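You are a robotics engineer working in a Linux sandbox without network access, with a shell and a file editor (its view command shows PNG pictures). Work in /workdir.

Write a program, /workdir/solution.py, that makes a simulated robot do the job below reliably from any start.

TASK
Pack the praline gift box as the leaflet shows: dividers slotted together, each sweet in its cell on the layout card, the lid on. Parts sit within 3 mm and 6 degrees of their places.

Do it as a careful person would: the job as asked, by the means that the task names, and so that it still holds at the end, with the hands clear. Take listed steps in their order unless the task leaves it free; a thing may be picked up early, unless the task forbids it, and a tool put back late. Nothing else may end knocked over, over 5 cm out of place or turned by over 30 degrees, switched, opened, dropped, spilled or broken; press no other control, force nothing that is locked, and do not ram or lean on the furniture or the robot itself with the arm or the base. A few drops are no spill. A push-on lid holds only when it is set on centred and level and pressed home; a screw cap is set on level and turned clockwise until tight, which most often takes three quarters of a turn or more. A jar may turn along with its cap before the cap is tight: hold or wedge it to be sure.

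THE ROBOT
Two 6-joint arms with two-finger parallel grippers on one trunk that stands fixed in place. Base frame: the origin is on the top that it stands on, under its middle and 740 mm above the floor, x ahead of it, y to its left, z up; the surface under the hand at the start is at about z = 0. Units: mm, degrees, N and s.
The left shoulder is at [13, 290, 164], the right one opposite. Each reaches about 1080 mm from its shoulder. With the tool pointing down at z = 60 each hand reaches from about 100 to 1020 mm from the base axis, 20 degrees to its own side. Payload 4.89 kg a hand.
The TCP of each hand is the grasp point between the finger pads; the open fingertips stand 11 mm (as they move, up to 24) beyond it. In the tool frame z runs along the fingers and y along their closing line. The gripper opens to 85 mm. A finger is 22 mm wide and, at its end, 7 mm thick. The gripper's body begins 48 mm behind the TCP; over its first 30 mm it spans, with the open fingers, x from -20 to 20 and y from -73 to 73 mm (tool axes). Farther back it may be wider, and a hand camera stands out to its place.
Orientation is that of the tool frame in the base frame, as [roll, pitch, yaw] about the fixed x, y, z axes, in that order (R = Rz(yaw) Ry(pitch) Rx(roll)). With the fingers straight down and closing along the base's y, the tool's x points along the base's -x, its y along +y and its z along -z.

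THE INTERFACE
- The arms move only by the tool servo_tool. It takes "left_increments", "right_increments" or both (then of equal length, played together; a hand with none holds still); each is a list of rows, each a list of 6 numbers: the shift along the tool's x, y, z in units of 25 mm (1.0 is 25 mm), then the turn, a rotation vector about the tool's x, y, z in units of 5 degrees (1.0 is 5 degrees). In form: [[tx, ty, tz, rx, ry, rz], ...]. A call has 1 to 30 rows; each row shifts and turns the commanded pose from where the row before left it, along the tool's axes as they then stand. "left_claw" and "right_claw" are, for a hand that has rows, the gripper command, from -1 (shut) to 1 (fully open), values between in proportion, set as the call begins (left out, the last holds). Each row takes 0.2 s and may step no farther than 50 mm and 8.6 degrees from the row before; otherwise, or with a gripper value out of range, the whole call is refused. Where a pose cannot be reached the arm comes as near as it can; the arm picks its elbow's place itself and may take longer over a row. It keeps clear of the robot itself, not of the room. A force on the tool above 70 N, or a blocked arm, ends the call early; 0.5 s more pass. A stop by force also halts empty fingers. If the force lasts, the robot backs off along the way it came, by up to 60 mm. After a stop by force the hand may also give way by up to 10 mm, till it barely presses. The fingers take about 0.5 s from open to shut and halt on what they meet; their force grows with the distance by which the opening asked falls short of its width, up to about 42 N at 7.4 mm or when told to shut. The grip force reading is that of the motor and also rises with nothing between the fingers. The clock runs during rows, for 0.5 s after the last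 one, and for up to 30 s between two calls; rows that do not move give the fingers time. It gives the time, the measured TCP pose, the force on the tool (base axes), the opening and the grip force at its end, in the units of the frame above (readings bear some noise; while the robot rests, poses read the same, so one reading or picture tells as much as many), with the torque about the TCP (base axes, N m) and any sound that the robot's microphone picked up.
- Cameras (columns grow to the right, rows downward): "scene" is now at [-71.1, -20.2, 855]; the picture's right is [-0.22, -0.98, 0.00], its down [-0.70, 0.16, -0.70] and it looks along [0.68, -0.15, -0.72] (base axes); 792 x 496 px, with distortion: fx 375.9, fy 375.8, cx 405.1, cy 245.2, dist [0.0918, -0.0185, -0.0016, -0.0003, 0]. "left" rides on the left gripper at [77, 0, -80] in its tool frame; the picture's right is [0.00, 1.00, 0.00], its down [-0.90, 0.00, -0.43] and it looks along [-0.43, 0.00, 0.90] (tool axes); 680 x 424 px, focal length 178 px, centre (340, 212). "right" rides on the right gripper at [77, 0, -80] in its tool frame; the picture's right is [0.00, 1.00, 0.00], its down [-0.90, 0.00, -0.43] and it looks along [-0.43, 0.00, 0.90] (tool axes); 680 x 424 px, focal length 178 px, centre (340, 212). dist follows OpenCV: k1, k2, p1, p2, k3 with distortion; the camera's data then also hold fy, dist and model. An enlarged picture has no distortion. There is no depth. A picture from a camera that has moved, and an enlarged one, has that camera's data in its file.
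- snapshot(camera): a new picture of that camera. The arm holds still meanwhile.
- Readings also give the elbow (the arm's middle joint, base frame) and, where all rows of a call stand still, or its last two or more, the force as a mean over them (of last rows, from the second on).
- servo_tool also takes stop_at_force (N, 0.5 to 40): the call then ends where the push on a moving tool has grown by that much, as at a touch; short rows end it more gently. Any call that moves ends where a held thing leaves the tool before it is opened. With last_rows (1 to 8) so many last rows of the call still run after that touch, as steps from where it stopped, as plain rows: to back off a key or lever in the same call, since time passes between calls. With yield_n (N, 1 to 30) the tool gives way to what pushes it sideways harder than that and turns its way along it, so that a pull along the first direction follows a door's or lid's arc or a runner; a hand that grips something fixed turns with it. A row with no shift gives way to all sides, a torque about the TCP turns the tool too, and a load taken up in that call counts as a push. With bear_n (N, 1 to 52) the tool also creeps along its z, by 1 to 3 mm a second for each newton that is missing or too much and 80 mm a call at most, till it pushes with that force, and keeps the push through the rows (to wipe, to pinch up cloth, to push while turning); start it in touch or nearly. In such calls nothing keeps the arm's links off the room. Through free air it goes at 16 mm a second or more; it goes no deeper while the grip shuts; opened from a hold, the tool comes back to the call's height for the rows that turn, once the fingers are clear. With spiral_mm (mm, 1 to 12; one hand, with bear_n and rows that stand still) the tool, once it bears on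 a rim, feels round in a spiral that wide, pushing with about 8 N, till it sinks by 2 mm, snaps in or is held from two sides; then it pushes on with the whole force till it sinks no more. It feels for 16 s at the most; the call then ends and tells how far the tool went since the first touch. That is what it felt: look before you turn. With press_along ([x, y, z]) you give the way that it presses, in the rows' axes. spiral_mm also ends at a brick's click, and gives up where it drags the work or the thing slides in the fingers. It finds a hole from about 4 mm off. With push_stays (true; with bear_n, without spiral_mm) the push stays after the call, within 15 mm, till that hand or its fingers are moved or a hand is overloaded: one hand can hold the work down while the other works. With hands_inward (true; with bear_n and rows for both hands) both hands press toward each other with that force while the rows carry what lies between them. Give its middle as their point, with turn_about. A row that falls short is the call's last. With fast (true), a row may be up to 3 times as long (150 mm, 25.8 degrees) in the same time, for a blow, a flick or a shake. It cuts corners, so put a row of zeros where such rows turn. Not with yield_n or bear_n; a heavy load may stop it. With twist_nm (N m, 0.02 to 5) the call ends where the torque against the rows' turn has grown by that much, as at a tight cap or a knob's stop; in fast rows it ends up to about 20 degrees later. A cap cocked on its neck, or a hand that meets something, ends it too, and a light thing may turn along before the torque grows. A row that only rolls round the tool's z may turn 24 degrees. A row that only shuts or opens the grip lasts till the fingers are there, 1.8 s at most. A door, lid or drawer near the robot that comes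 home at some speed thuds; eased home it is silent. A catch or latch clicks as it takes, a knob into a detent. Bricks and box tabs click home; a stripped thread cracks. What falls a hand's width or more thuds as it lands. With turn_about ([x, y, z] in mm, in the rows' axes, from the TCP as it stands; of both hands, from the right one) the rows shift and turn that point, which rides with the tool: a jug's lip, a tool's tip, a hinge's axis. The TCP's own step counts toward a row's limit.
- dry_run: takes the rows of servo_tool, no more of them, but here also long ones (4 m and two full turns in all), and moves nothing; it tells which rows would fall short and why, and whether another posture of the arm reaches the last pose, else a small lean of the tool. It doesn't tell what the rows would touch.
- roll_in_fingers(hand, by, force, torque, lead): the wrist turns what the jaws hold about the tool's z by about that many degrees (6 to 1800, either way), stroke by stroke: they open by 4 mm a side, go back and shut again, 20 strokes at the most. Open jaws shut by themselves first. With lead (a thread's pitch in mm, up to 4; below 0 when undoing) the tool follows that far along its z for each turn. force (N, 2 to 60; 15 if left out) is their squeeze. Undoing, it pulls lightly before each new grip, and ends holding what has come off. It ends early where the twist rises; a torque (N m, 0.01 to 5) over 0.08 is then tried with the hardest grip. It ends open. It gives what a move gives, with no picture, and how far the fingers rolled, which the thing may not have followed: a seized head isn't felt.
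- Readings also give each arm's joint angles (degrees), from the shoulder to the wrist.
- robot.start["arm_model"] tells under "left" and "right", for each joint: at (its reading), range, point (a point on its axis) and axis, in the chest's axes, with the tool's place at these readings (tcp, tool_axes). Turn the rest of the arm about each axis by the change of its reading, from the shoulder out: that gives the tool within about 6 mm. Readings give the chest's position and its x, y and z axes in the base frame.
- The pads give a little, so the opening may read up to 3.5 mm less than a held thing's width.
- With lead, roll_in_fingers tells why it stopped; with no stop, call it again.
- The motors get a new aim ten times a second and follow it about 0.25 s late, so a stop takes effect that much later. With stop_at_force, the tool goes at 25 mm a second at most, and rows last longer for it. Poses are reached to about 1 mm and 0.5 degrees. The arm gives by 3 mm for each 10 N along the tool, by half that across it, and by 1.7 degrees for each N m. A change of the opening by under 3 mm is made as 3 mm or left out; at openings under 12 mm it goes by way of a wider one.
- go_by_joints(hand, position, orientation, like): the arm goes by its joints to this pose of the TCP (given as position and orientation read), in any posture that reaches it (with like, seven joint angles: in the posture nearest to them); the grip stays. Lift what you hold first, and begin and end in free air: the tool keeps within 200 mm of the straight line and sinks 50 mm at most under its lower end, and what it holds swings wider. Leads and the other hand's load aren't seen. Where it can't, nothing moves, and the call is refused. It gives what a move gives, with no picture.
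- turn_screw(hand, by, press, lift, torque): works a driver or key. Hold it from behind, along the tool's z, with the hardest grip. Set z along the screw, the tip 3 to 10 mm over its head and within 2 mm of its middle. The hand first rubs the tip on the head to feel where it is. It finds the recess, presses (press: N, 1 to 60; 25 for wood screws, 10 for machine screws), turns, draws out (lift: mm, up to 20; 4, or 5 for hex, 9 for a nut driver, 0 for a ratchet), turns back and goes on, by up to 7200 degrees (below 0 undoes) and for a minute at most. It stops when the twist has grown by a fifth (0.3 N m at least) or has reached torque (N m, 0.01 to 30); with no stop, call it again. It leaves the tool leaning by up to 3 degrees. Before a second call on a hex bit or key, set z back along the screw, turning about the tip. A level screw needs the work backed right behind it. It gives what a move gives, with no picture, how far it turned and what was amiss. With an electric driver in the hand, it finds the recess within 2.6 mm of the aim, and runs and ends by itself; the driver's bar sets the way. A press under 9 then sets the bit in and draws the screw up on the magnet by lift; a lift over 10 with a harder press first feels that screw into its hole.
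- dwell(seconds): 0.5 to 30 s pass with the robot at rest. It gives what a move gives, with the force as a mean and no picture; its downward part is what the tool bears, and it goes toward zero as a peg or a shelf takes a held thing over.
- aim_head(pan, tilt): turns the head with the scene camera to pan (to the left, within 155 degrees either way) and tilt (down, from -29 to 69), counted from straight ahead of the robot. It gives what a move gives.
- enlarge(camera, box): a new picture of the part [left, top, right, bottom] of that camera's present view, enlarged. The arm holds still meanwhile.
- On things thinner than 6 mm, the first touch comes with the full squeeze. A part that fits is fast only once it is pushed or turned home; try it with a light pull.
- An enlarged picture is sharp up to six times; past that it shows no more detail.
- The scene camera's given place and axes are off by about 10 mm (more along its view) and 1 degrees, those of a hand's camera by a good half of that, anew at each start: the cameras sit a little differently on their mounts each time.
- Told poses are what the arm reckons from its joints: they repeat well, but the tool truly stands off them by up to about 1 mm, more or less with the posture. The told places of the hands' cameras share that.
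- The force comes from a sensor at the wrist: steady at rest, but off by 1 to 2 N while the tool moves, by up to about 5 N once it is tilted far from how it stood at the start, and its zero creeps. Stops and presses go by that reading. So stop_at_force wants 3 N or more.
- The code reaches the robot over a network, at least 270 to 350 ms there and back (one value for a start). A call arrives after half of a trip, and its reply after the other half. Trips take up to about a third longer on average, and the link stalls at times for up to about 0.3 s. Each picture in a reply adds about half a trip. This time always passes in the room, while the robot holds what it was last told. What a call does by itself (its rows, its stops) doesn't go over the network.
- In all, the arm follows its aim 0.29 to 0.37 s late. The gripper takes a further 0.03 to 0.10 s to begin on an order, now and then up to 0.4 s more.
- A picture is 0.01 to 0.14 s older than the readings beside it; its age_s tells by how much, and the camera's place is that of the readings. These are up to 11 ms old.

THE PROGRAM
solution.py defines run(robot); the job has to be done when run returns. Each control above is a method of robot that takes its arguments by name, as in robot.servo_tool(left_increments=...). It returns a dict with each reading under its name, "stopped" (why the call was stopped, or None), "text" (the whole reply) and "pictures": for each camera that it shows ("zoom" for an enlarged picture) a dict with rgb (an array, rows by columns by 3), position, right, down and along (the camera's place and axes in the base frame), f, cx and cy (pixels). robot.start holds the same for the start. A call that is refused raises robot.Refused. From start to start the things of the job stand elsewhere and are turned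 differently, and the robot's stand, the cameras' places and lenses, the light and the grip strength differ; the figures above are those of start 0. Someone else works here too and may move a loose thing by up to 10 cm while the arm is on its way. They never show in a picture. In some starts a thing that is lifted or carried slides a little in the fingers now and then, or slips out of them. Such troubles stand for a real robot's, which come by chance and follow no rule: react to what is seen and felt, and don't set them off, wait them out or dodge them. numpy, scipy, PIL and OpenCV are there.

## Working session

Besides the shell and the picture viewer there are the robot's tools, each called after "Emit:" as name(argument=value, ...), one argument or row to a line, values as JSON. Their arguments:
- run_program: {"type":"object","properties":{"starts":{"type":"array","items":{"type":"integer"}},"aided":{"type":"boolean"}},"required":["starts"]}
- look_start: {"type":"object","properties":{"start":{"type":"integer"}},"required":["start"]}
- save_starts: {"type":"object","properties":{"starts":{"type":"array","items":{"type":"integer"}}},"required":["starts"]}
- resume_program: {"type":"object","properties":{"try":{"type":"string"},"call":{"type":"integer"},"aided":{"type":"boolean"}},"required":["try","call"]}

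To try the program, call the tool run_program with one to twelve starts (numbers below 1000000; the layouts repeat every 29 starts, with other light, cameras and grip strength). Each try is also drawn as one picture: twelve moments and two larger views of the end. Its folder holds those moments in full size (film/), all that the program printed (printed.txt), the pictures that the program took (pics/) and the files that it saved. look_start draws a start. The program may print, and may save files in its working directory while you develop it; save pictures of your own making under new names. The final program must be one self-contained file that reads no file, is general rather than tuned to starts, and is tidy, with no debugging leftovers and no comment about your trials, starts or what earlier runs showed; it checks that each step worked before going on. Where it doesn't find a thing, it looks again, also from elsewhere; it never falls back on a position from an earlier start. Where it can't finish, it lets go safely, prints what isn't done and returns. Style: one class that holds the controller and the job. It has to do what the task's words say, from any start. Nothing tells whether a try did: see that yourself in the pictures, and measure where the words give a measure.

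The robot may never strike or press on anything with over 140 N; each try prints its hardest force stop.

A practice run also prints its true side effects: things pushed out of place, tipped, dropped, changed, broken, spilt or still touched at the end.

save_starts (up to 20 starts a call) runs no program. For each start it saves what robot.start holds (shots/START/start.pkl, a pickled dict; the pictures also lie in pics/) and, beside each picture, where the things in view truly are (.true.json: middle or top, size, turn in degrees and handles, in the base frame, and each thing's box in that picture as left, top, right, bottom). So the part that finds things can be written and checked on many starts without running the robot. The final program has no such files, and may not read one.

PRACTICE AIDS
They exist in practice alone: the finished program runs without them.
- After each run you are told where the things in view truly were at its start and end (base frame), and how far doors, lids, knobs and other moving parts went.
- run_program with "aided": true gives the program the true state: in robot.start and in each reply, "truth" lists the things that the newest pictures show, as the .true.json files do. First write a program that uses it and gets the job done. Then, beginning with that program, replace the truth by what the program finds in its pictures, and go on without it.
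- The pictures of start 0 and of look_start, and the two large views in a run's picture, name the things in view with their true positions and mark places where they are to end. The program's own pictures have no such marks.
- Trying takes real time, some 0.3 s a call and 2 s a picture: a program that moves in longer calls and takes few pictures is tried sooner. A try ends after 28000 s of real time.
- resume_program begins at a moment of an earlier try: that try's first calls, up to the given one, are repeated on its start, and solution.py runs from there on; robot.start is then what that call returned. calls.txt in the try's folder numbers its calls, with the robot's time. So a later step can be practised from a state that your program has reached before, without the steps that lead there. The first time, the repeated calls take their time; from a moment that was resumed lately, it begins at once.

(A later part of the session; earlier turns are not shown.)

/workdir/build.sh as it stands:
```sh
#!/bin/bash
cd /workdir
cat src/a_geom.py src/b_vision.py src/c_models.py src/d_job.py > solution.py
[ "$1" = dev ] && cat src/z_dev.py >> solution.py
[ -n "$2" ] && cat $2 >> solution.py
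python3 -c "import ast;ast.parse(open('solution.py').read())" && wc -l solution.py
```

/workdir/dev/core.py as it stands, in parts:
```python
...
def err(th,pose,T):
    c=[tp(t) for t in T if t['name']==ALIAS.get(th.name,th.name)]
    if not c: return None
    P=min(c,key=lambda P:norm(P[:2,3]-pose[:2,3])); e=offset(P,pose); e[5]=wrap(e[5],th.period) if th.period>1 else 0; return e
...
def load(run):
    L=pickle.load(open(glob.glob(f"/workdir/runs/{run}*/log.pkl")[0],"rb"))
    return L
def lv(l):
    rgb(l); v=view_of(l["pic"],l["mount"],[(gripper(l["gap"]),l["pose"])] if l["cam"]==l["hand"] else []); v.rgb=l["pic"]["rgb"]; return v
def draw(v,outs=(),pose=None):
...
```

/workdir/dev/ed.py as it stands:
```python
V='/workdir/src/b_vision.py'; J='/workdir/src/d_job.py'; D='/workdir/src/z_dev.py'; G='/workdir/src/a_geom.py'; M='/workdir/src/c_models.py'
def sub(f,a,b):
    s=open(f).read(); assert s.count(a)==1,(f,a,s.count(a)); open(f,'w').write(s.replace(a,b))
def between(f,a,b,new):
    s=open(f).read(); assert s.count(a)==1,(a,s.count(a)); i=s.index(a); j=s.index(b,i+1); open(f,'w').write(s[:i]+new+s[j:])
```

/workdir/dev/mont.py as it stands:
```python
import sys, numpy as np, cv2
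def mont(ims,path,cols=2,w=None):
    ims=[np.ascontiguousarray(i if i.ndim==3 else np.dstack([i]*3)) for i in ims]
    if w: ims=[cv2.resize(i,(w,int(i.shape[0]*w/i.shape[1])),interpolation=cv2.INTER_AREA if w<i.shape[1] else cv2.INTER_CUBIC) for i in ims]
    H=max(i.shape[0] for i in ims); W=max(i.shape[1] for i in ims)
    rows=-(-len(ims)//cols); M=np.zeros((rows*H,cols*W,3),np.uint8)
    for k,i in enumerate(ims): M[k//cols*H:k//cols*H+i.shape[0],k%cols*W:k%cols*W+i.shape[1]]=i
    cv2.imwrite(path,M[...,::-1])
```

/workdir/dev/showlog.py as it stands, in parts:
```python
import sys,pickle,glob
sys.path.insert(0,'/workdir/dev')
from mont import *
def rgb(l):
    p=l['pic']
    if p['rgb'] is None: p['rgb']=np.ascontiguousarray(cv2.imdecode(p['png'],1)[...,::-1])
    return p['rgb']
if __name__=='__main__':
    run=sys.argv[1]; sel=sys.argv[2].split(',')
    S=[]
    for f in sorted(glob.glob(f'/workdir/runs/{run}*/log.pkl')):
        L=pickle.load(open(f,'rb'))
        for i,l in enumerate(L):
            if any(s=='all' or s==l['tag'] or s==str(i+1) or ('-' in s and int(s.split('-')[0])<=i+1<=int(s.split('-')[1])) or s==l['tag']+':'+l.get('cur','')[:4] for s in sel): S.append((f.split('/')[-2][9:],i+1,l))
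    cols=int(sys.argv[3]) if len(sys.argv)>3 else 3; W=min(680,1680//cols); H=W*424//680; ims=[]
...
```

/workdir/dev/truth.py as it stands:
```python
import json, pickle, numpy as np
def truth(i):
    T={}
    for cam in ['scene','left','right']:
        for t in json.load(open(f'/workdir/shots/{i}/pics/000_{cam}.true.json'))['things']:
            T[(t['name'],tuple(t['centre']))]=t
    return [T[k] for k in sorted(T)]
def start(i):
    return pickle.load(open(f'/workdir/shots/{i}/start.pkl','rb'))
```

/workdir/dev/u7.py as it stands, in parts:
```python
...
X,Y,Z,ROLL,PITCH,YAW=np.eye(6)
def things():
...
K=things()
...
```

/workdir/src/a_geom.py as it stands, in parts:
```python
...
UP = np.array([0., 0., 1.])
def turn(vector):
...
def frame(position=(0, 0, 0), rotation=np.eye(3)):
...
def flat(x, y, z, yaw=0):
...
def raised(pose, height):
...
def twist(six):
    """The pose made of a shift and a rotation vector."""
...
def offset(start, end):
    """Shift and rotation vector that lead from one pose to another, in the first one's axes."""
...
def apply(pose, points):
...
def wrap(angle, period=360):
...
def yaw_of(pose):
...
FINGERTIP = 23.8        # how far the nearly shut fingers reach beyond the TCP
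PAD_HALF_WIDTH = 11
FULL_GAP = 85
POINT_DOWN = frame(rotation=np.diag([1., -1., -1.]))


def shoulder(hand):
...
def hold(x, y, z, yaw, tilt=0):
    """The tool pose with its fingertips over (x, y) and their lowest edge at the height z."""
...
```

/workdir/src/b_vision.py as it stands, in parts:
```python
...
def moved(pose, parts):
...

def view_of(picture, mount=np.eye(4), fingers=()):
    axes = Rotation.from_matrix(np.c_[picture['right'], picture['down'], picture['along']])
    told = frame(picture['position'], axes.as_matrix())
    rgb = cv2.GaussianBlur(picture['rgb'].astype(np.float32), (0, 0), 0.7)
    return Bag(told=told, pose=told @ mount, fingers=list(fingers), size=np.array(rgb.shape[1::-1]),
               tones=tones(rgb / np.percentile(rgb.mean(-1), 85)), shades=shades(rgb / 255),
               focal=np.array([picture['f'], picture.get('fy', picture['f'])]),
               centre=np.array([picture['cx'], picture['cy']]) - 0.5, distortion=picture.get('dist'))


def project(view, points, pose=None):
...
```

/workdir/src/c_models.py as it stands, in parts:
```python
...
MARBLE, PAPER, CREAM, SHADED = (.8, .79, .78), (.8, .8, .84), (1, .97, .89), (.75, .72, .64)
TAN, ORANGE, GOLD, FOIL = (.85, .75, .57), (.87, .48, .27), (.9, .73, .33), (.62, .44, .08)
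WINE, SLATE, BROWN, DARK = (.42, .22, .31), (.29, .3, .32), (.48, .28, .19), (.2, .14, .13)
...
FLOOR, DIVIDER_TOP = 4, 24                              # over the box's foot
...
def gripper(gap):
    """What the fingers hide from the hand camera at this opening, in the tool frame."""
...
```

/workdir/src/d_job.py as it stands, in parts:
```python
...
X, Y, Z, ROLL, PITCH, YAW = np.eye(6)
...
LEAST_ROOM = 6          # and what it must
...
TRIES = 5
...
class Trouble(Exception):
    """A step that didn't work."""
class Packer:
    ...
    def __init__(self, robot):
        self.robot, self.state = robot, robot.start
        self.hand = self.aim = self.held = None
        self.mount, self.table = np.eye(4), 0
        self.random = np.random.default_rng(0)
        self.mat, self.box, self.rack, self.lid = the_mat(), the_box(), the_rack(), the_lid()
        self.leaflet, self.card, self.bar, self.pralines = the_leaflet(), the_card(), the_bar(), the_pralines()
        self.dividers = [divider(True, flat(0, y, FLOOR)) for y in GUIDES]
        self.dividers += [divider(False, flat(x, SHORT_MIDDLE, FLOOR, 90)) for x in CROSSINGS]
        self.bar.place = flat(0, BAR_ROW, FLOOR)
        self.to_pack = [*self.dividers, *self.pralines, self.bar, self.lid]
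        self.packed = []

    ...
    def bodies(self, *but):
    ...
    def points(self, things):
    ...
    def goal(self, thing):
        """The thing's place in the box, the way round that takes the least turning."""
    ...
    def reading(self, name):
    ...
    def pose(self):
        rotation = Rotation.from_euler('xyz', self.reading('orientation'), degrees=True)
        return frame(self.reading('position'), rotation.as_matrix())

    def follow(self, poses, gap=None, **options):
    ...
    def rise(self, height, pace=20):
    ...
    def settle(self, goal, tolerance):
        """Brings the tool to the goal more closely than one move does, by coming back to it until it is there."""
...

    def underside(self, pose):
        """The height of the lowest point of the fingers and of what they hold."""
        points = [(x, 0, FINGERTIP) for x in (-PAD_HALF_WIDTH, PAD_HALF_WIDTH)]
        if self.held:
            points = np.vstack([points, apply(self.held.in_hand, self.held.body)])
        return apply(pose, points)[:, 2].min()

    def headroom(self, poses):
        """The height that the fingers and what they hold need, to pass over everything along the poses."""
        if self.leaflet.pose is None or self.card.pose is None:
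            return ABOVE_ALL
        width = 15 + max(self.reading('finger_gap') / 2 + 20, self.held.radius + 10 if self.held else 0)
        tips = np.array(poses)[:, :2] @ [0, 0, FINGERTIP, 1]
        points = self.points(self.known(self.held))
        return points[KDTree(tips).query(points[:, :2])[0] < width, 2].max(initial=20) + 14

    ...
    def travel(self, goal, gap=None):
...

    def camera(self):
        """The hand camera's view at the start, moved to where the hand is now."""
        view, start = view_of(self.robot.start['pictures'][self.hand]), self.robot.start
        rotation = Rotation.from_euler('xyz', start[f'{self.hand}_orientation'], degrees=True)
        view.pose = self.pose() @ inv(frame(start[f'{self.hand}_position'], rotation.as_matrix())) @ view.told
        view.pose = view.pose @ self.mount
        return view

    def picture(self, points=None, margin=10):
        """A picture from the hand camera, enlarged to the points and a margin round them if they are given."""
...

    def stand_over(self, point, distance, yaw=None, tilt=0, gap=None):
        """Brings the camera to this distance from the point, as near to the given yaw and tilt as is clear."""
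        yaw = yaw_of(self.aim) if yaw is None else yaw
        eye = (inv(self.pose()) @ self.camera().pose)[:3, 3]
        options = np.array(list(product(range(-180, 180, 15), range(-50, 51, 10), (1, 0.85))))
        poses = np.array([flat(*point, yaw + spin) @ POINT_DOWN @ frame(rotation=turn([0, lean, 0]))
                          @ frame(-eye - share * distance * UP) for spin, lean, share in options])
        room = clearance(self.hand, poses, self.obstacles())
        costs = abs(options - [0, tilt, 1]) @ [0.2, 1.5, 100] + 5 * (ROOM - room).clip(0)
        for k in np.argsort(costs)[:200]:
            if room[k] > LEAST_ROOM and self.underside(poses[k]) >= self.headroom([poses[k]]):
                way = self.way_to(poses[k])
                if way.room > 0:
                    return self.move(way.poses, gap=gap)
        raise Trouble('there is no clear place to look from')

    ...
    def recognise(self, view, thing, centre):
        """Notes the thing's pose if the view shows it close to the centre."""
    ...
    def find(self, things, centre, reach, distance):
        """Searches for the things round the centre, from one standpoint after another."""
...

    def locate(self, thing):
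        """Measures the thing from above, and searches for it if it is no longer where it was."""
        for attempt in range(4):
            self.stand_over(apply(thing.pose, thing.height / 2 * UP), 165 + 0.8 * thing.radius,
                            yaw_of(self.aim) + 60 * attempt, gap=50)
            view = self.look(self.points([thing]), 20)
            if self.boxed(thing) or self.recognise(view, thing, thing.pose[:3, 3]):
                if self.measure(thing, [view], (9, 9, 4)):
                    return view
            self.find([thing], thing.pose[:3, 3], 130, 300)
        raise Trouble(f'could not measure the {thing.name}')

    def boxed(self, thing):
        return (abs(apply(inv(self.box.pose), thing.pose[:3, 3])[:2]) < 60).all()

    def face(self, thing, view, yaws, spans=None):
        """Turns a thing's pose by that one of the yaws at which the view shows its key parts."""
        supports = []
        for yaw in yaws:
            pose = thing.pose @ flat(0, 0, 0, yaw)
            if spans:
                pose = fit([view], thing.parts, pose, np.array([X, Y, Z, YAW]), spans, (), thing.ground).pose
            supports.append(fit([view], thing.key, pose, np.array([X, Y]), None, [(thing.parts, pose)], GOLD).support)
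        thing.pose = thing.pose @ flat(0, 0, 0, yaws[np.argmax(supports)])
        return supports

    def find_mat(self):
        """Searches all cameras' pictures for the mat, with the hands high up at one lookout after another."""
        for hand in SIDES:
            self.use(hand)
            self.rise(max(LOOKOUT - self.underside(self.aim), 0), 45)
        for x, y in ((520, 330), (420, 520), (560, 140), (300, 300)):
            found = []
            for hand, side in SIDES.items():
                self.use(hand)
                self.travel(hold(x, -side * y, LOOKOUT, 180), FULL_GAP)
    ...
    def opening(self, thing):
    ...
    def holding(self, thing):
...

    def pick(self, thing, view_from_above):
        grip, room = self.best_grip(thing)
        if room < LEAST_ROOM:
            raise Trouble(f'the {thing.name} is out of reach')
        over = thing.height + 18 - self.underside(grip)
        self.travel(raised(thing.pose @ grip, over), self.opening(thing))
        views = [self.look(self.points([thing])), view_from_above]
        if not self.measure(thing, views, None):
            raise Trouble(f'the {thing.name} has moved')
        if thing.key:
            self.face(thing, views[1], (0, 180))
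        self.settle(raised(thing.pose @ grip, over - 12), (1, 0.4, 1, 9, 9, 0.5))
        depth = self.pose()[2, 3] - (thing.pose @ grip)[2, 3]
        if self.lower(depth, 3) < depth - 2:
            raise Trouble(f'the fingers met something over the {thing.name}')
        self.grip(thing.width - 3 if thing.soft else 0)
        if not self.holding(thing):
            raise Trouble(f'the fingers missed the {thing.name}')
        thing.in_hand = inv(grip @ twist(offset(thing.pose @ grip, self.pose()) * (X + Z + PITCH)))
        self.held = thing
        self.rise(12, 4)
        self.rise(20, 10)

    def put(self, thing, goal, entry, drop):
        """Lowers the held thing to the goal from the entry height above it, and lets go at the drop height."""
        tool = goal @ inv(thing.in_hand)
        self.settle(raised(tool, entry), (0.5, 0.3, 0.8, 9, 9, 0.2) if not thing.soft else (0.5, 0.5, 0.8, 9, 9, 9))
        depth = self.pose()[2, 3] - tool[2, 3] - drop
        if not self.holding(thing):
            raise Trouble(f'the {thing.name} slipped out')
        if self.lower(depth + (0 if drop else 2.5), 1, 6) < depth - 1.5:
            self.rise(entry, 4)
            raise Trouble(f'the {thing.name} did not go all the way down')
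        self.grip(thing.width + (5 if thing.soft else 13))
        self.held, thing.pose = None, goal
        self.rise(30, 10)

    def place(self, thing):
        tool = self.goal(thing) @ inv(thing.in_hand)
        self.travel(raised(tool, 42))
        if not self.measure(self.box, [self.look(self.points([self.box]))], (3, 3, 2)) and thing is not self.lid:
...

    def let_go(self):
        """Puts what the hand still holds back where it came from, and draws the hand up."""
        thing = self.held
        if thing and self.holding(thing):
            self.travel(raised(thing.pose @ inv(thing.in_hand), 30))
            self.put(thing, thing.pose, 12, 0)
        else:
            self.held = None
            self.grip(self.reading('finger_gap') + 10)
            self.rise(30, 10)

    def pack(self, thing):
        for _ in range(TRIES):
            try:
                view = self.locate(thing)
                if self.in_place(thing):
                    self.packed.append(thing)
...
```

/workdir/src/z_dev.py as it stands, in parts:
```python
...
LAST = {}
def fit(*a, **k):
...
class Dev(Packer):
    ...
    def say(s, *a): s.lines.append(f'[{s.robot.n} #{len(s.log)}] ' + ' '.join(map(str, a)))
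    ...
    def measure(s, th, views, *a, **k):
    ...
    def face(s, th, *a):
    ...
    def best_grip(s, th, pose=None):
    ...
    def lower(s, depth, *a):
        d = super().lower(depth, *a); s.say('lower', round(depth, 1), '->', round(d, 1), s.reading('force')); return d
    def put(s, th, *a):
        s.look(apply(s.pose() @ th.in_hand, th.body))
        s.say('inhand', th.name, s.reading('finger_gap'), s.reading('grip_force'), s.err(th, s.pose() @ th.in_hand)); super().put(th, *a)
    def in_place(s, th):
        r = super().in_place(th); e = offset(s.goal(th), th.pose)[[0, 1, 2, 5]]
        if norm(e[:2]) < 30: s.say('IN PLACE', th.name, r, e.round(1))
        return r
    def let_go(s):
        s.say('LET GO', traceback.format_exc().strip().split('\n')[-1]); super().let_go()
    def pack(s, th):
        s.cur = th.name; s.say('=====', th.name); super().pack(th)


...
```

View /workdir/dev/a.png

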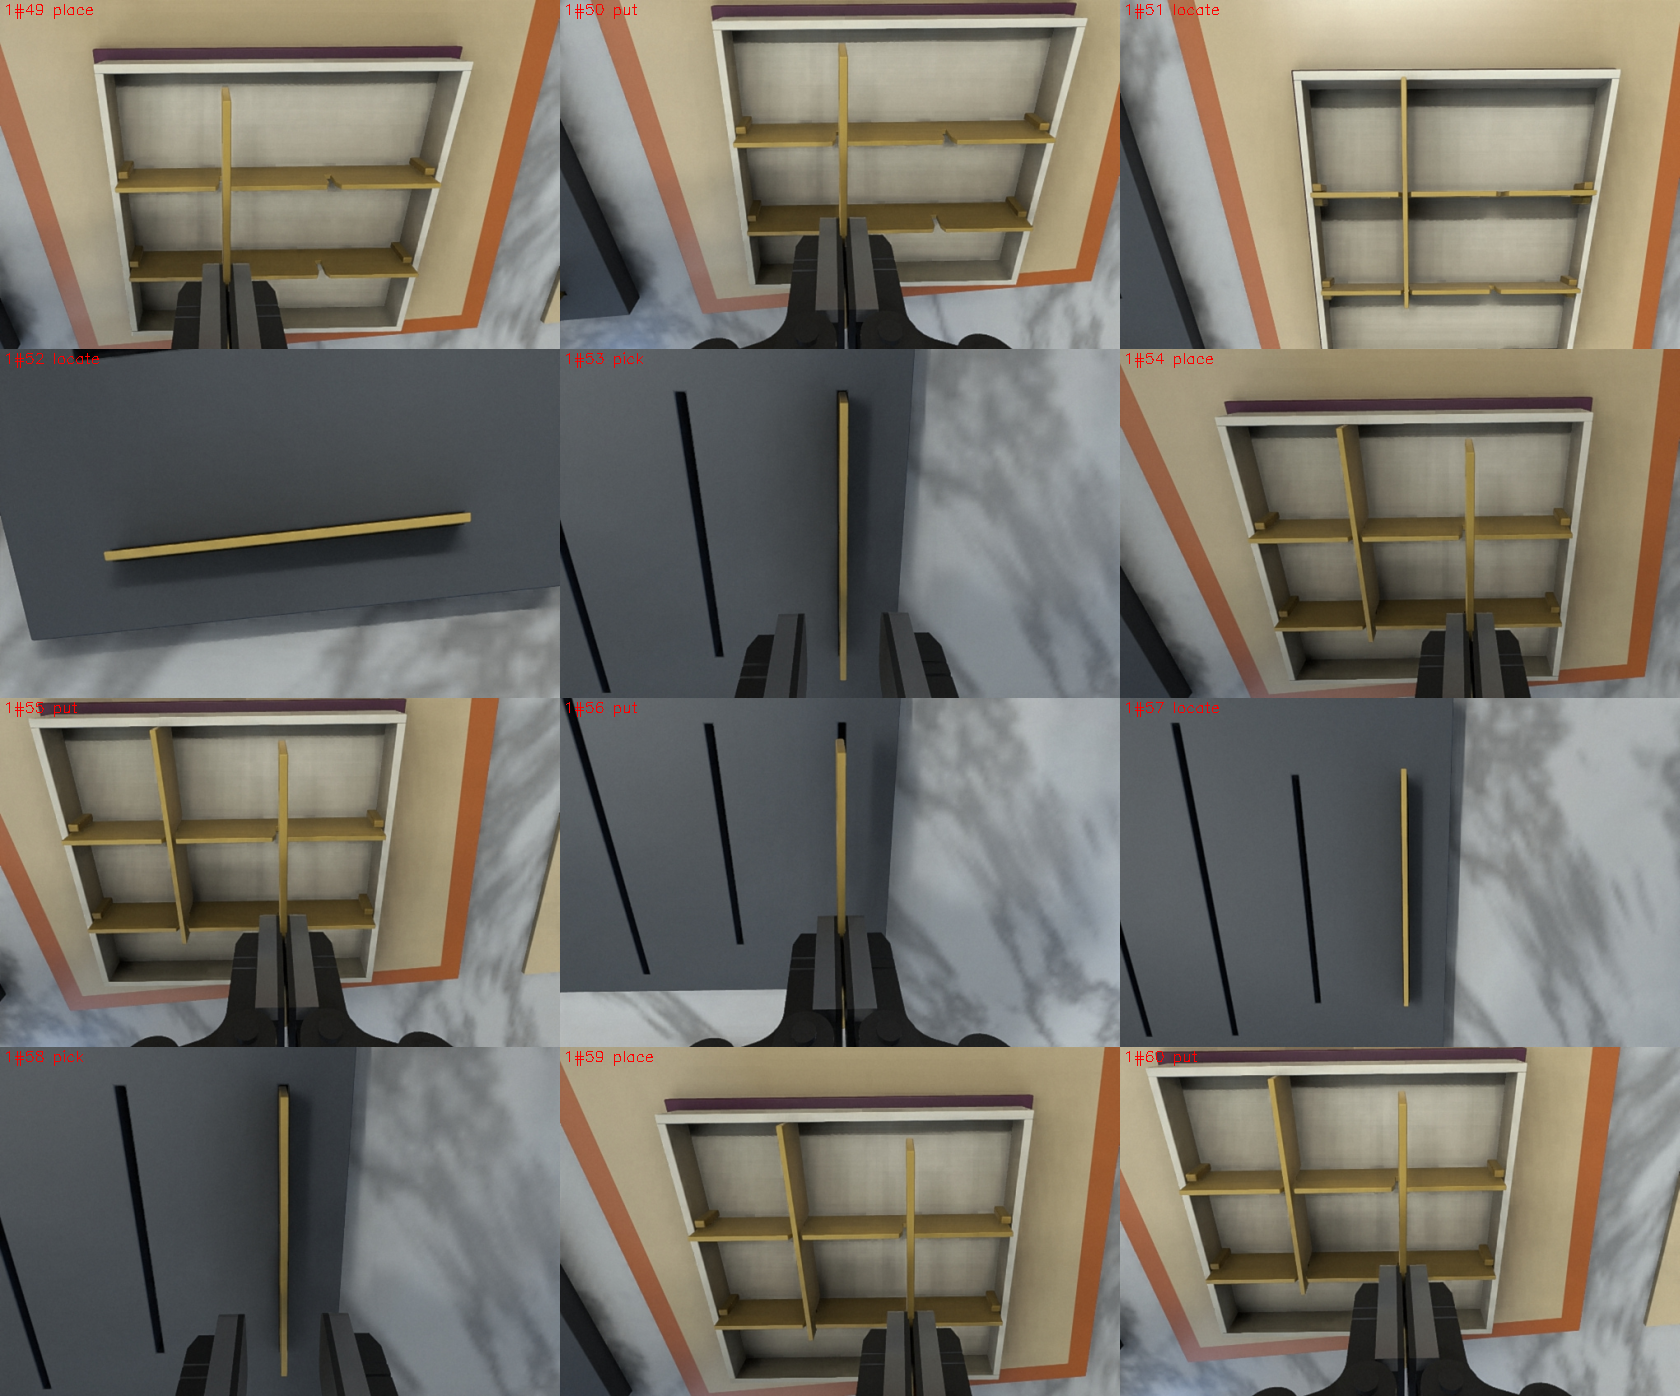

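```bash
cd /workdir/dev && cat > u8.py <<'EOF'
from u7 import *
box=K['box']; LONG=K['long divider']; SH=K['short divider']
NOM=frame((77,0,-80),np.array([[0,-.9031,-.4294],[1,0,0],[0,-.4294,.9031]]))
for run in sys.argv[1:]:
    L=load(run); print(run)
    for i,l in enumerate(L):
        if l['tag']!='place' or 'divider' not in l['cur']: continue
        v=lv(l); T=dict(l['poses'])['box']; k=K[l['cur']]; H=l['pose']@l['held']
        inb=[(n,p) for n,p in l['poses'] if 'divider' in n and norm(p[:2,3]-T[:2,3])<70]
        oth=[(K[n].parts,p) for n,p in inb]+[(k.parts,H)]
        T=fit([v],box.parts,T,np.array([X,Y,YAW]),(3,3,2),oth,TAN).pose
        out=f"{i+1} {l['cur'][:5]} bias {offset(l['pose'],v.told@inv(NOM))[[0,1,2,5]]} "
        for j,(n,p) in enumerate(inb):
            if n[0]!='l': continue
            g=fit([v],LONG.parts,p,np.array([X,Y,YAW,ROLL]),None,[(box.looks,T)]+oth[:j]+oth[j+1:],CREAM)
            q=inv(T)@g.pose; out+=f" | long {g.support:.2f} mid {apply(q,[0,0,10])[:2]} top {apply(q,[0,0,20])[1]:.1f} yaw {wrap(yaw_of(q),180):.1f}"
        g=fit([v],k.parts,H,np.array([X,Y,YAW]),None,[(box.looks,T)]+oth[:-1],CREAM)
        print(out,f'| held {g.support:.2f}',offset(H,g.pose)[[0,1,5]])
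EOF
python3 u8.py 024_start1 024_start3 024_start6
```

```text
024_start1
39 long  bias [-0.07 -0.16  0.73 -0.08]  | held 0.83 [-0.14  0.31  0.07]
44 long  bias [-0.68 -0.5   0.49 -0.03]  | long 0.94 mid [-0.57 17.96] top 18.0 yaw 0.2 | held 0.82 [-0.63  0.61  0.07]
49 short bias [ 0.32  0.22  0.54 -0.18]  | long 0.96 mid [-0.22 17.77] top 17.9 yaw 0.1 | long 0.97 mid [  0.39 -24.19] top -24.0 yaw -0.0 | held 0.85 [ 0.49 -0.2   0.11]
54 short bias [ 0.27 -0.39  0.38  0.07]  | long 0.98 mid [-0.21 17.72] top 17.8 yaw 0.2 | long 0.93 mid [  0.19 -24.34] top -24.2 yaw 0.0 | held 0.88 [0.63 0.35 0.01]
59 short bias [ 0.43 -0.07  0.5   0.02]  | long 0.96 mid [-0.21 17.74] top 17.9 yaw 0.2 | long 0.93 mid [  0.16 -24.27] top -24.1 yaw 0.1 | held 0.93 [0.63 0.17 0.1 ]
64 short bias [-0.03 -0.11  0.62 -0.04]  | long 0.97 mid [ 0.47 17.48] top 17.6 yaw 0.0 | long 0.96 mid [  0.14 -24.44] top -24.3 yaw -0.0 | held 0.86 [ 0.54  0.23 -0.06]
69 short bias [ 0.29 -0.19  0.6   0.04]  | long 0.95 mid [ 0.39 17.42] top 17.5 yaw 0.1 | long 0.96 mid [ -0.11 -24.56] top -24.4 yaw -0.0 | held 0.91 [ 0.6   0.29 -0.07]
024_start3
44 long  bias [ 0.64 -0.83 -0.64 -0.1 ]  | held 0.99 [-0.19  1.02 -0.01]
49 long  bias [ 0.49 -0.74 -0.89 -0.09]  | long 0.98 mid [-0.38 17.66] top 17.8 yaw -0.0 | held 0.99 [-0.43  0.93 -0.04]
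54 short bias [-0.67 -0.94 -1.01 -0.14]  | long 0.96 mid [-0.02 17.6 ] top 17.7 yaw -0.1 | long 0.96 mid [  0.2  -24.52] top -24.4 yaw -0.1 | held 0.97 [-1.37  1.09  0.16]
024_start6
42 long  bias [ 0.17  0.64 -0.44 -0.01]  | held 0.98 [-0.75 -0.73  0.16]
47 long  bias [ 0.3   0.54 -0.48  0.01]  | long 0.97 mid [-0.42 17.55] top 17.7 yaw 0.0 | held 0.99 [-0.71 -0.63  0.08]
52 short bias [-0.76  0.27 -0.7   0.04]  | long 0.93 mid [-0.31 17.5 ] top 17.7 yaw 0.0 | long 0.00 mid [ -0.54 -24.35] top -24.4 yaw 0.1 | held 0.88 [-0.74 -0.65  0.54]
```

```bash
cd /workdir/dev && python3 - <<'EOF'
from u7 import *
CAM=frame((77,0,-80),turn([0,-25.43,0])@turn([0,0,90])); print(CAM)
E=[]
for f in sorted(glob.glob('/workdir/shots/*/start.pkl')):
    s=pickle.load(open(f,'rb'))
    for h in ('left','right'):
        T=frame(s[h+'_position'],Rotation.from_euler('xyz',s[h+'_orientation'],degrees=True).as_matrix())
        E.append(offset(T,view_of(s['pictures'][h]).told@inv(CAM)))
E=np.array(E); print(len(E),E.mean(0),E.std(0),abs(E).max(0))
# face test on side views
L=load('023'); SH=K['short divider']
for i in (45,46,47,53):
    l=L[i-1]; v=lv(l)
    for j,(n,p) in enumerate(l['poses']):
        if n!='short divider': continue
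        oth=[(K[m].looks,q) for jj,(m,q) in enumerate(l['poses']) if jj!=j]
        p=fit([v],SH.parts,p,np.array([X,Y,YAW]),(3,3,2),oth,SLATE).pose
        print(i,apply(inv(p),v.pose[:3,3]),yaw_of(p),[round(fit([v],SH.key,p@flat(0,0,0,a),np.array([X,Y]),None,[(SH.parts,p@flat(0,0,0,a))],GOLD).support,2) for a in (0,180)])
EOF
```

```text
[[  0.    -0.9   -0.43  77.  ]
 [  1.     0.     0.     0.  ]
 [  0.    -0.43   0.9  -80.  ]
 [  0.     0.     0.     1.  ]]
58 [-0.15 -0.08  0.01  0.01 -0.05 -0.  ] [0.66 0.47 0.75 0.05 0.06 0.07] [2.03 1.15 1.93 0.11 0.19 0.16]
45 [  0.57  88.19 224.54] 90.0924387370524 [np.float64(0.85), np.float64(0.05)]
45 [  0.71 132.17 224.54] 90.10265022167546 [np.float64(0.77), np.float64(0.19)]
46 [ 79.82  91.35 132.24] 90.11020596318232 [np.float64(0.85), np.float64(0.0)]
46 [ 79.03 135.63 132.24] 89.99999999999999 [0, 0]
47 [  0.58  89.05 225.93] 90.06395699882503 [np.float64(0.88), np.float64(0.03)]
47 [  0.69 133.02 225.93] 90.10182622186387 [np.float64(0.69), np.float64(0.04)]
53 [ 77.93  47.26 132.55] 90.1124906888117 [np.float64(0.12), np.float64(0.0)]
53 [ 78.15  91.24 132.55] 90.12336231293129 [np.float64(0.74), np.float64(0.0)]
```

```bash
cd /workdir/dev && python3 - <<'EOF'
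from ed import *
sub(G,"POINT_DOWN = frame(rotation=np.diag([1., -1., -1.]))\n","POINT_DOWN = frame(rotation=np.diag([1., -1., -1.]))\nCAMERA = frame((77, 0, -80), turn([0, -25.43, 0]) @ turn([0, 0, 90]))       # in the tool frame, as designed\n")
sub(J,"        self.mount, self.table = np.eye(4), 0\n","        self.mount = np.eye(4)      # from the camera's told pose to its true one\n        self.bias = np.eye(4)       # from the tool's pose as it reads to the pose that goes with the camera's\n        self.table = 0\n")
sub(J,"        return frame(self.reading('position'), rotation.as_matrix())\n","        return frame(self.reading('position'), rotation.as_matrix()) @ self.bias\n")
between(J,"    def camera(self):","    def stand_over(",'''    def picture(self, points, margin):
        """A picture from the hand camera, enlarged to the points and a margin round them."""
        whole = view_of(self.robot.start['pictures'][self.hand])
        corners = points + margin * np.array(list(product((-1, 1), (-1, 1), (0,))))[:, None]
        pixels = project(whole, corners, self.pose() @ CAMERA @ self.mount)
        low, high = pixels.min((0, 1)).clip(0, whole.size), pixels.max((0, 1)).clip(0, whole.size)
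        half = np.maximum(high - low, whole.size / 6) / 2
        middle = ((low + high) / 2).clip(half, whole.size - half)
        box = np.r_[middle - half, middle + half].astype(int).tolist()
        return self.robot.enlarge(camera=self.hand, box=box)['pictures']['zoom']

    def look(self, points, margin=10):
        """A view of the points; from here on the tool's pose is counted from where the camera was."""
        view = view_of(self.picture(points, margin), self.mount)
        change = inv(self.pose()) @ view.told @ inv(CAMERA)
        self.bias, self.aim = self.bias @ change, self.aim @ change
        view.fingers = [(gripper(self.reading('finger_gap')), self.pose())]
        return view

''')
sub(J,"        eye = (inv(self.pose()) @ self.camera().pose)[:3, 3]\n","        eye = (CAMERA @ self.mount)[:3, 3]\n")
sub(V,"def view_of(picture, mount=np.eye(4), fingers=()):","def view_of(picture, mount=np.eye(4)):")
sub(V,"fingers=list(fingers), size","fingers=[], size")
s=open('core.py').read().replace('v=view_of(l["pic"],l["mount"],[(gripper(l["gap"]),l["pose"])] if l["cam"]==l["hand"] else []);','v=view_of(l["pic"],l["mount"]); v.fingers=[(gripper(l["gap"]),v.told@inv(CAMERA))] if l["cam"]==l["hand"] else []; v.tool=v.told@inv(CAMERA);'); open('core.py','w').write(s)

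between(J,"    def locate(self, thing):","    def boxed(",'''    def locate(self, thing):
        """Measures the thing from above, and searches for it if it is no longer where it was."""
        for attempt in range(4):
            if thing is not self.box and self.boxed(thing) and thing is not self.lid:
                view = self.locate(self.box)
            else:
                self.stand_over(apply(thing.pose, thing.height / 2 * UP), 165 + 0.8 * thing.radius,
                                yaw_of(self.aim) + 60 * attempt, gap=None if self.held else 50)
                view = self.look(self.points([thing]), 20)
            if self.boxed(thing) or self.recognise(view, thing, thing.pose[:3, 3]):
                if self.measure(thing, [view], (9, 9, 4)):
                    return view
            self.find([thing], thing.pose[:3, 3], 130, 300)
        raise Trouble(f'could not measure the {thing.name}')

''')
sub(J,"        thing.pose = thing.pose @ flat(0, 0, 0, yaws[np.argmax(supports)])\n        return supports\n",'''        thing.pose = thing.pose @ flat(0, 0, 0, yaws[np.argmax(supports)])
        return supports

    def find_notches(self, thing):
        """Looks at a short divider from its side, to tell towards which end its notches lie."""
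        sides = sorted(apply(thing.pose, [(0, -90, 10), (0, 90, 10)]), key=lambda p: abs(norm(p - shoulder(self.hand)) - 600))
        for point in sides:
            self.stand_over(point, 200, yaw_of(self.aim) + wrap(yaw_of(thing.pose) - yaw_of(self.aim), 180))
            if max(self.face(thing, self.look(self.points([thing])), (0, 180))) > 0.45:
                return
        raise Trouble(f'could not see the notches of the {thing.name}')
''')
between(J,"    def pick(self, thing, view_from_above):","    def in_place(",'''    def pick(self, thing, view_from_above):
        if thing.key:
            self.find_notches(thing)
        grip, room = self.best_grip(thing)
        if room < LEAST_ROOM:
            raise Trouble(f'the {thing.name} is out of reach')
        over = thing.height + 18 - self.underside(grip)
        self.travel(raised(thing.pose @ grip, over), self.opening(thing))
        if not self.measure(thing, [self.look(self.points([thing])), view_from_above], None):
            raise Trouble(f'the {thing.name} has moved')
        self.settle(raised(thing.pose @ grip, over - 12), (1, 0.4, 1, 9, 9, 0.5))
        depth = self.pose()[2, 3] - (thing.pose @ grip)[2, 3]
        if self.lower(depth, 3) < depth - 2:
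            raise Trouble(f'the fingers met something over the {thing.name}')
        self.grip(thing.width - 3 if thing.soft else 0)
        if not self.holding(thing):
            raise Trouble(f'the fingers missed the {thing.name}')
        thing.in_hand = inv(grip @ twist(offset(thing.pose @ grip, self.pose()) * (X + Z + PITCH)))
        self.held = thing
        self.rise(12, 4)
        self.rise(20, 10)

    def measure_held(self, view):
        """Notes how the held thing now sits in the fingers."""
        thing, tool = self.held, self.pose()
        if not self.holding(thing):
            raise Trouble(f'the {thing.name} slipped out')
        moves = np.eye(6) if thing is self.lid else np.array([X, Y, Z] if thing.soft else [X, Y])
        result = fit([view], moved(thing.in_hand, thing.parts), tool, moves, (5, 1.5), self.bodies(thing), CREAM)
        if result.support > 0.45:
            thing.in_hand = inv(tool) @ result.pose @ thing.in_hand

    def align(self, thing, height):
        """Brings the held thing to the height over its place, until a picture shows it there."""
        leeway = np.array([0.7, 0.7, 1.5, 9, 9, 9] if thing.soft else [0.5, 0.4, 1.5, 9, 9, 0.3])
        for attempt in range(8):
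            view = self.look(self.points([self.box]))
            if thing is not self.lid and not self.measure(self.box, [view], (3, 3, 2)):
                return False
            self.measure_held(view)
            tool = raised(self.goal(thing), height) @ inv(thing.in_hand)
            if (abs(offset(tool, self.pose())) < leeway * (1 + attempt / 8)).all():
                break
            self.settle(tool, 0.8 * leeway)
        return True

    def set_down(self, thing, goal, drop=0):
        """Lowers the held thing to the goal, or to the drop height over it, and lets go if it came that far."""
        depth = (self.pose() @ thing.in_hand - goal)[2, 3] - drop
        if self.lower(depth + (0 if drop else 3), 1, 6) < depth - 3:
            self.rise(depth / 2, 4)
            return False
        self.grip(thing.width + (5 if thing.soft else 13))
        self.held, thing.pose = None, goal
        self.rise(30, 10)
        return True

    def place(self, thing):
        entry = 29 if thing is self.lid else 23
        for _ in range(TRIES):
            tool = self.goal(thing) @ inv(thing.in_hand)
            self.travel(raised(tool, entry))
            drop = self.box.pose[2, 3] + DIVIDER_TOP + 1 - self.fingertips(tool) if thing.soft else 0
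            if not self.align(thing, entry):
                self.locate(self.box)
            elif self.set_down(thing, self.goal(thing), drop):
                return
        raise Trouble(f'the {thing.name} did not go all the way down')

''')
between(J,"    def underside(","    def headroom(",'''    def fingertips(self, pose):
        return apply(pose, [(x, 0, FINGERTIP) for x in (-PAD_HALF_WIDTH, PAD_HALF_WIDTH)])[:, 2].min()

    def underside(self, pose):
        """The height of the lowest point of the fingers and of what they hold."""
        lowest = apply(pose @ self.held.in_hand, self.held.body)[:, 2].min() if self.held else np.inf
        return min(lowest, self.fingertips(pose))

''')
between(J,"    def let_go(","    def pack(",'''    def let_go(self):
        """Puts what the hand still holds back where it came from, and draws the hand up."""
        thing = self.held
        if thing and self.holding(thing):
            tool = raised(thing.pose, 12) @ inv(thing.in_hand)
            self.travel(tool)
            self.look(self.points([thing]))
            for attempt in range(12):
                self.settle(tool @ twist(self.random.normal(0, 0.08 * attempt) * Y), (0.5, 0.3, 1.5, 9, 9, 0.3))
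                if self.set_down(thing, thing.pose):
                    return
        self.held = None
        self.grip(self.reading('finger_gap') + 10)
        self.rise(30, 10)

''')
between(D,"    def put(","    def in_place(",'''    def measure_held(s, view):
        th = s.held; b = th.in_hand; e0 = s.err(th, s.pose() @ b); super().measure_held(view); f = LAST['fit']
        d = f.pose @ b; d = np.r_[apply(inv(s.pose()), d[:3, 3]) - b[:3, 3], offset(s.pose(), f.pose)[3:]]
        s.say('inhand', s.reading('finger_gap'), s.reading('grip_force'), f'{f.support:.2f} slid', d.round(1), e0, '->', s.err(th, s.pose() @ th.in_hand))
    def set_down(s, th, goal, *a):
        s.say('set_down off', offset(goal, s.pose() @ th.in_hand).round(1)); return super().set_down(th, goal, *a)
''')
EOF
cd .. && ./build.sh dev
```

```text
1243 solution.py
```

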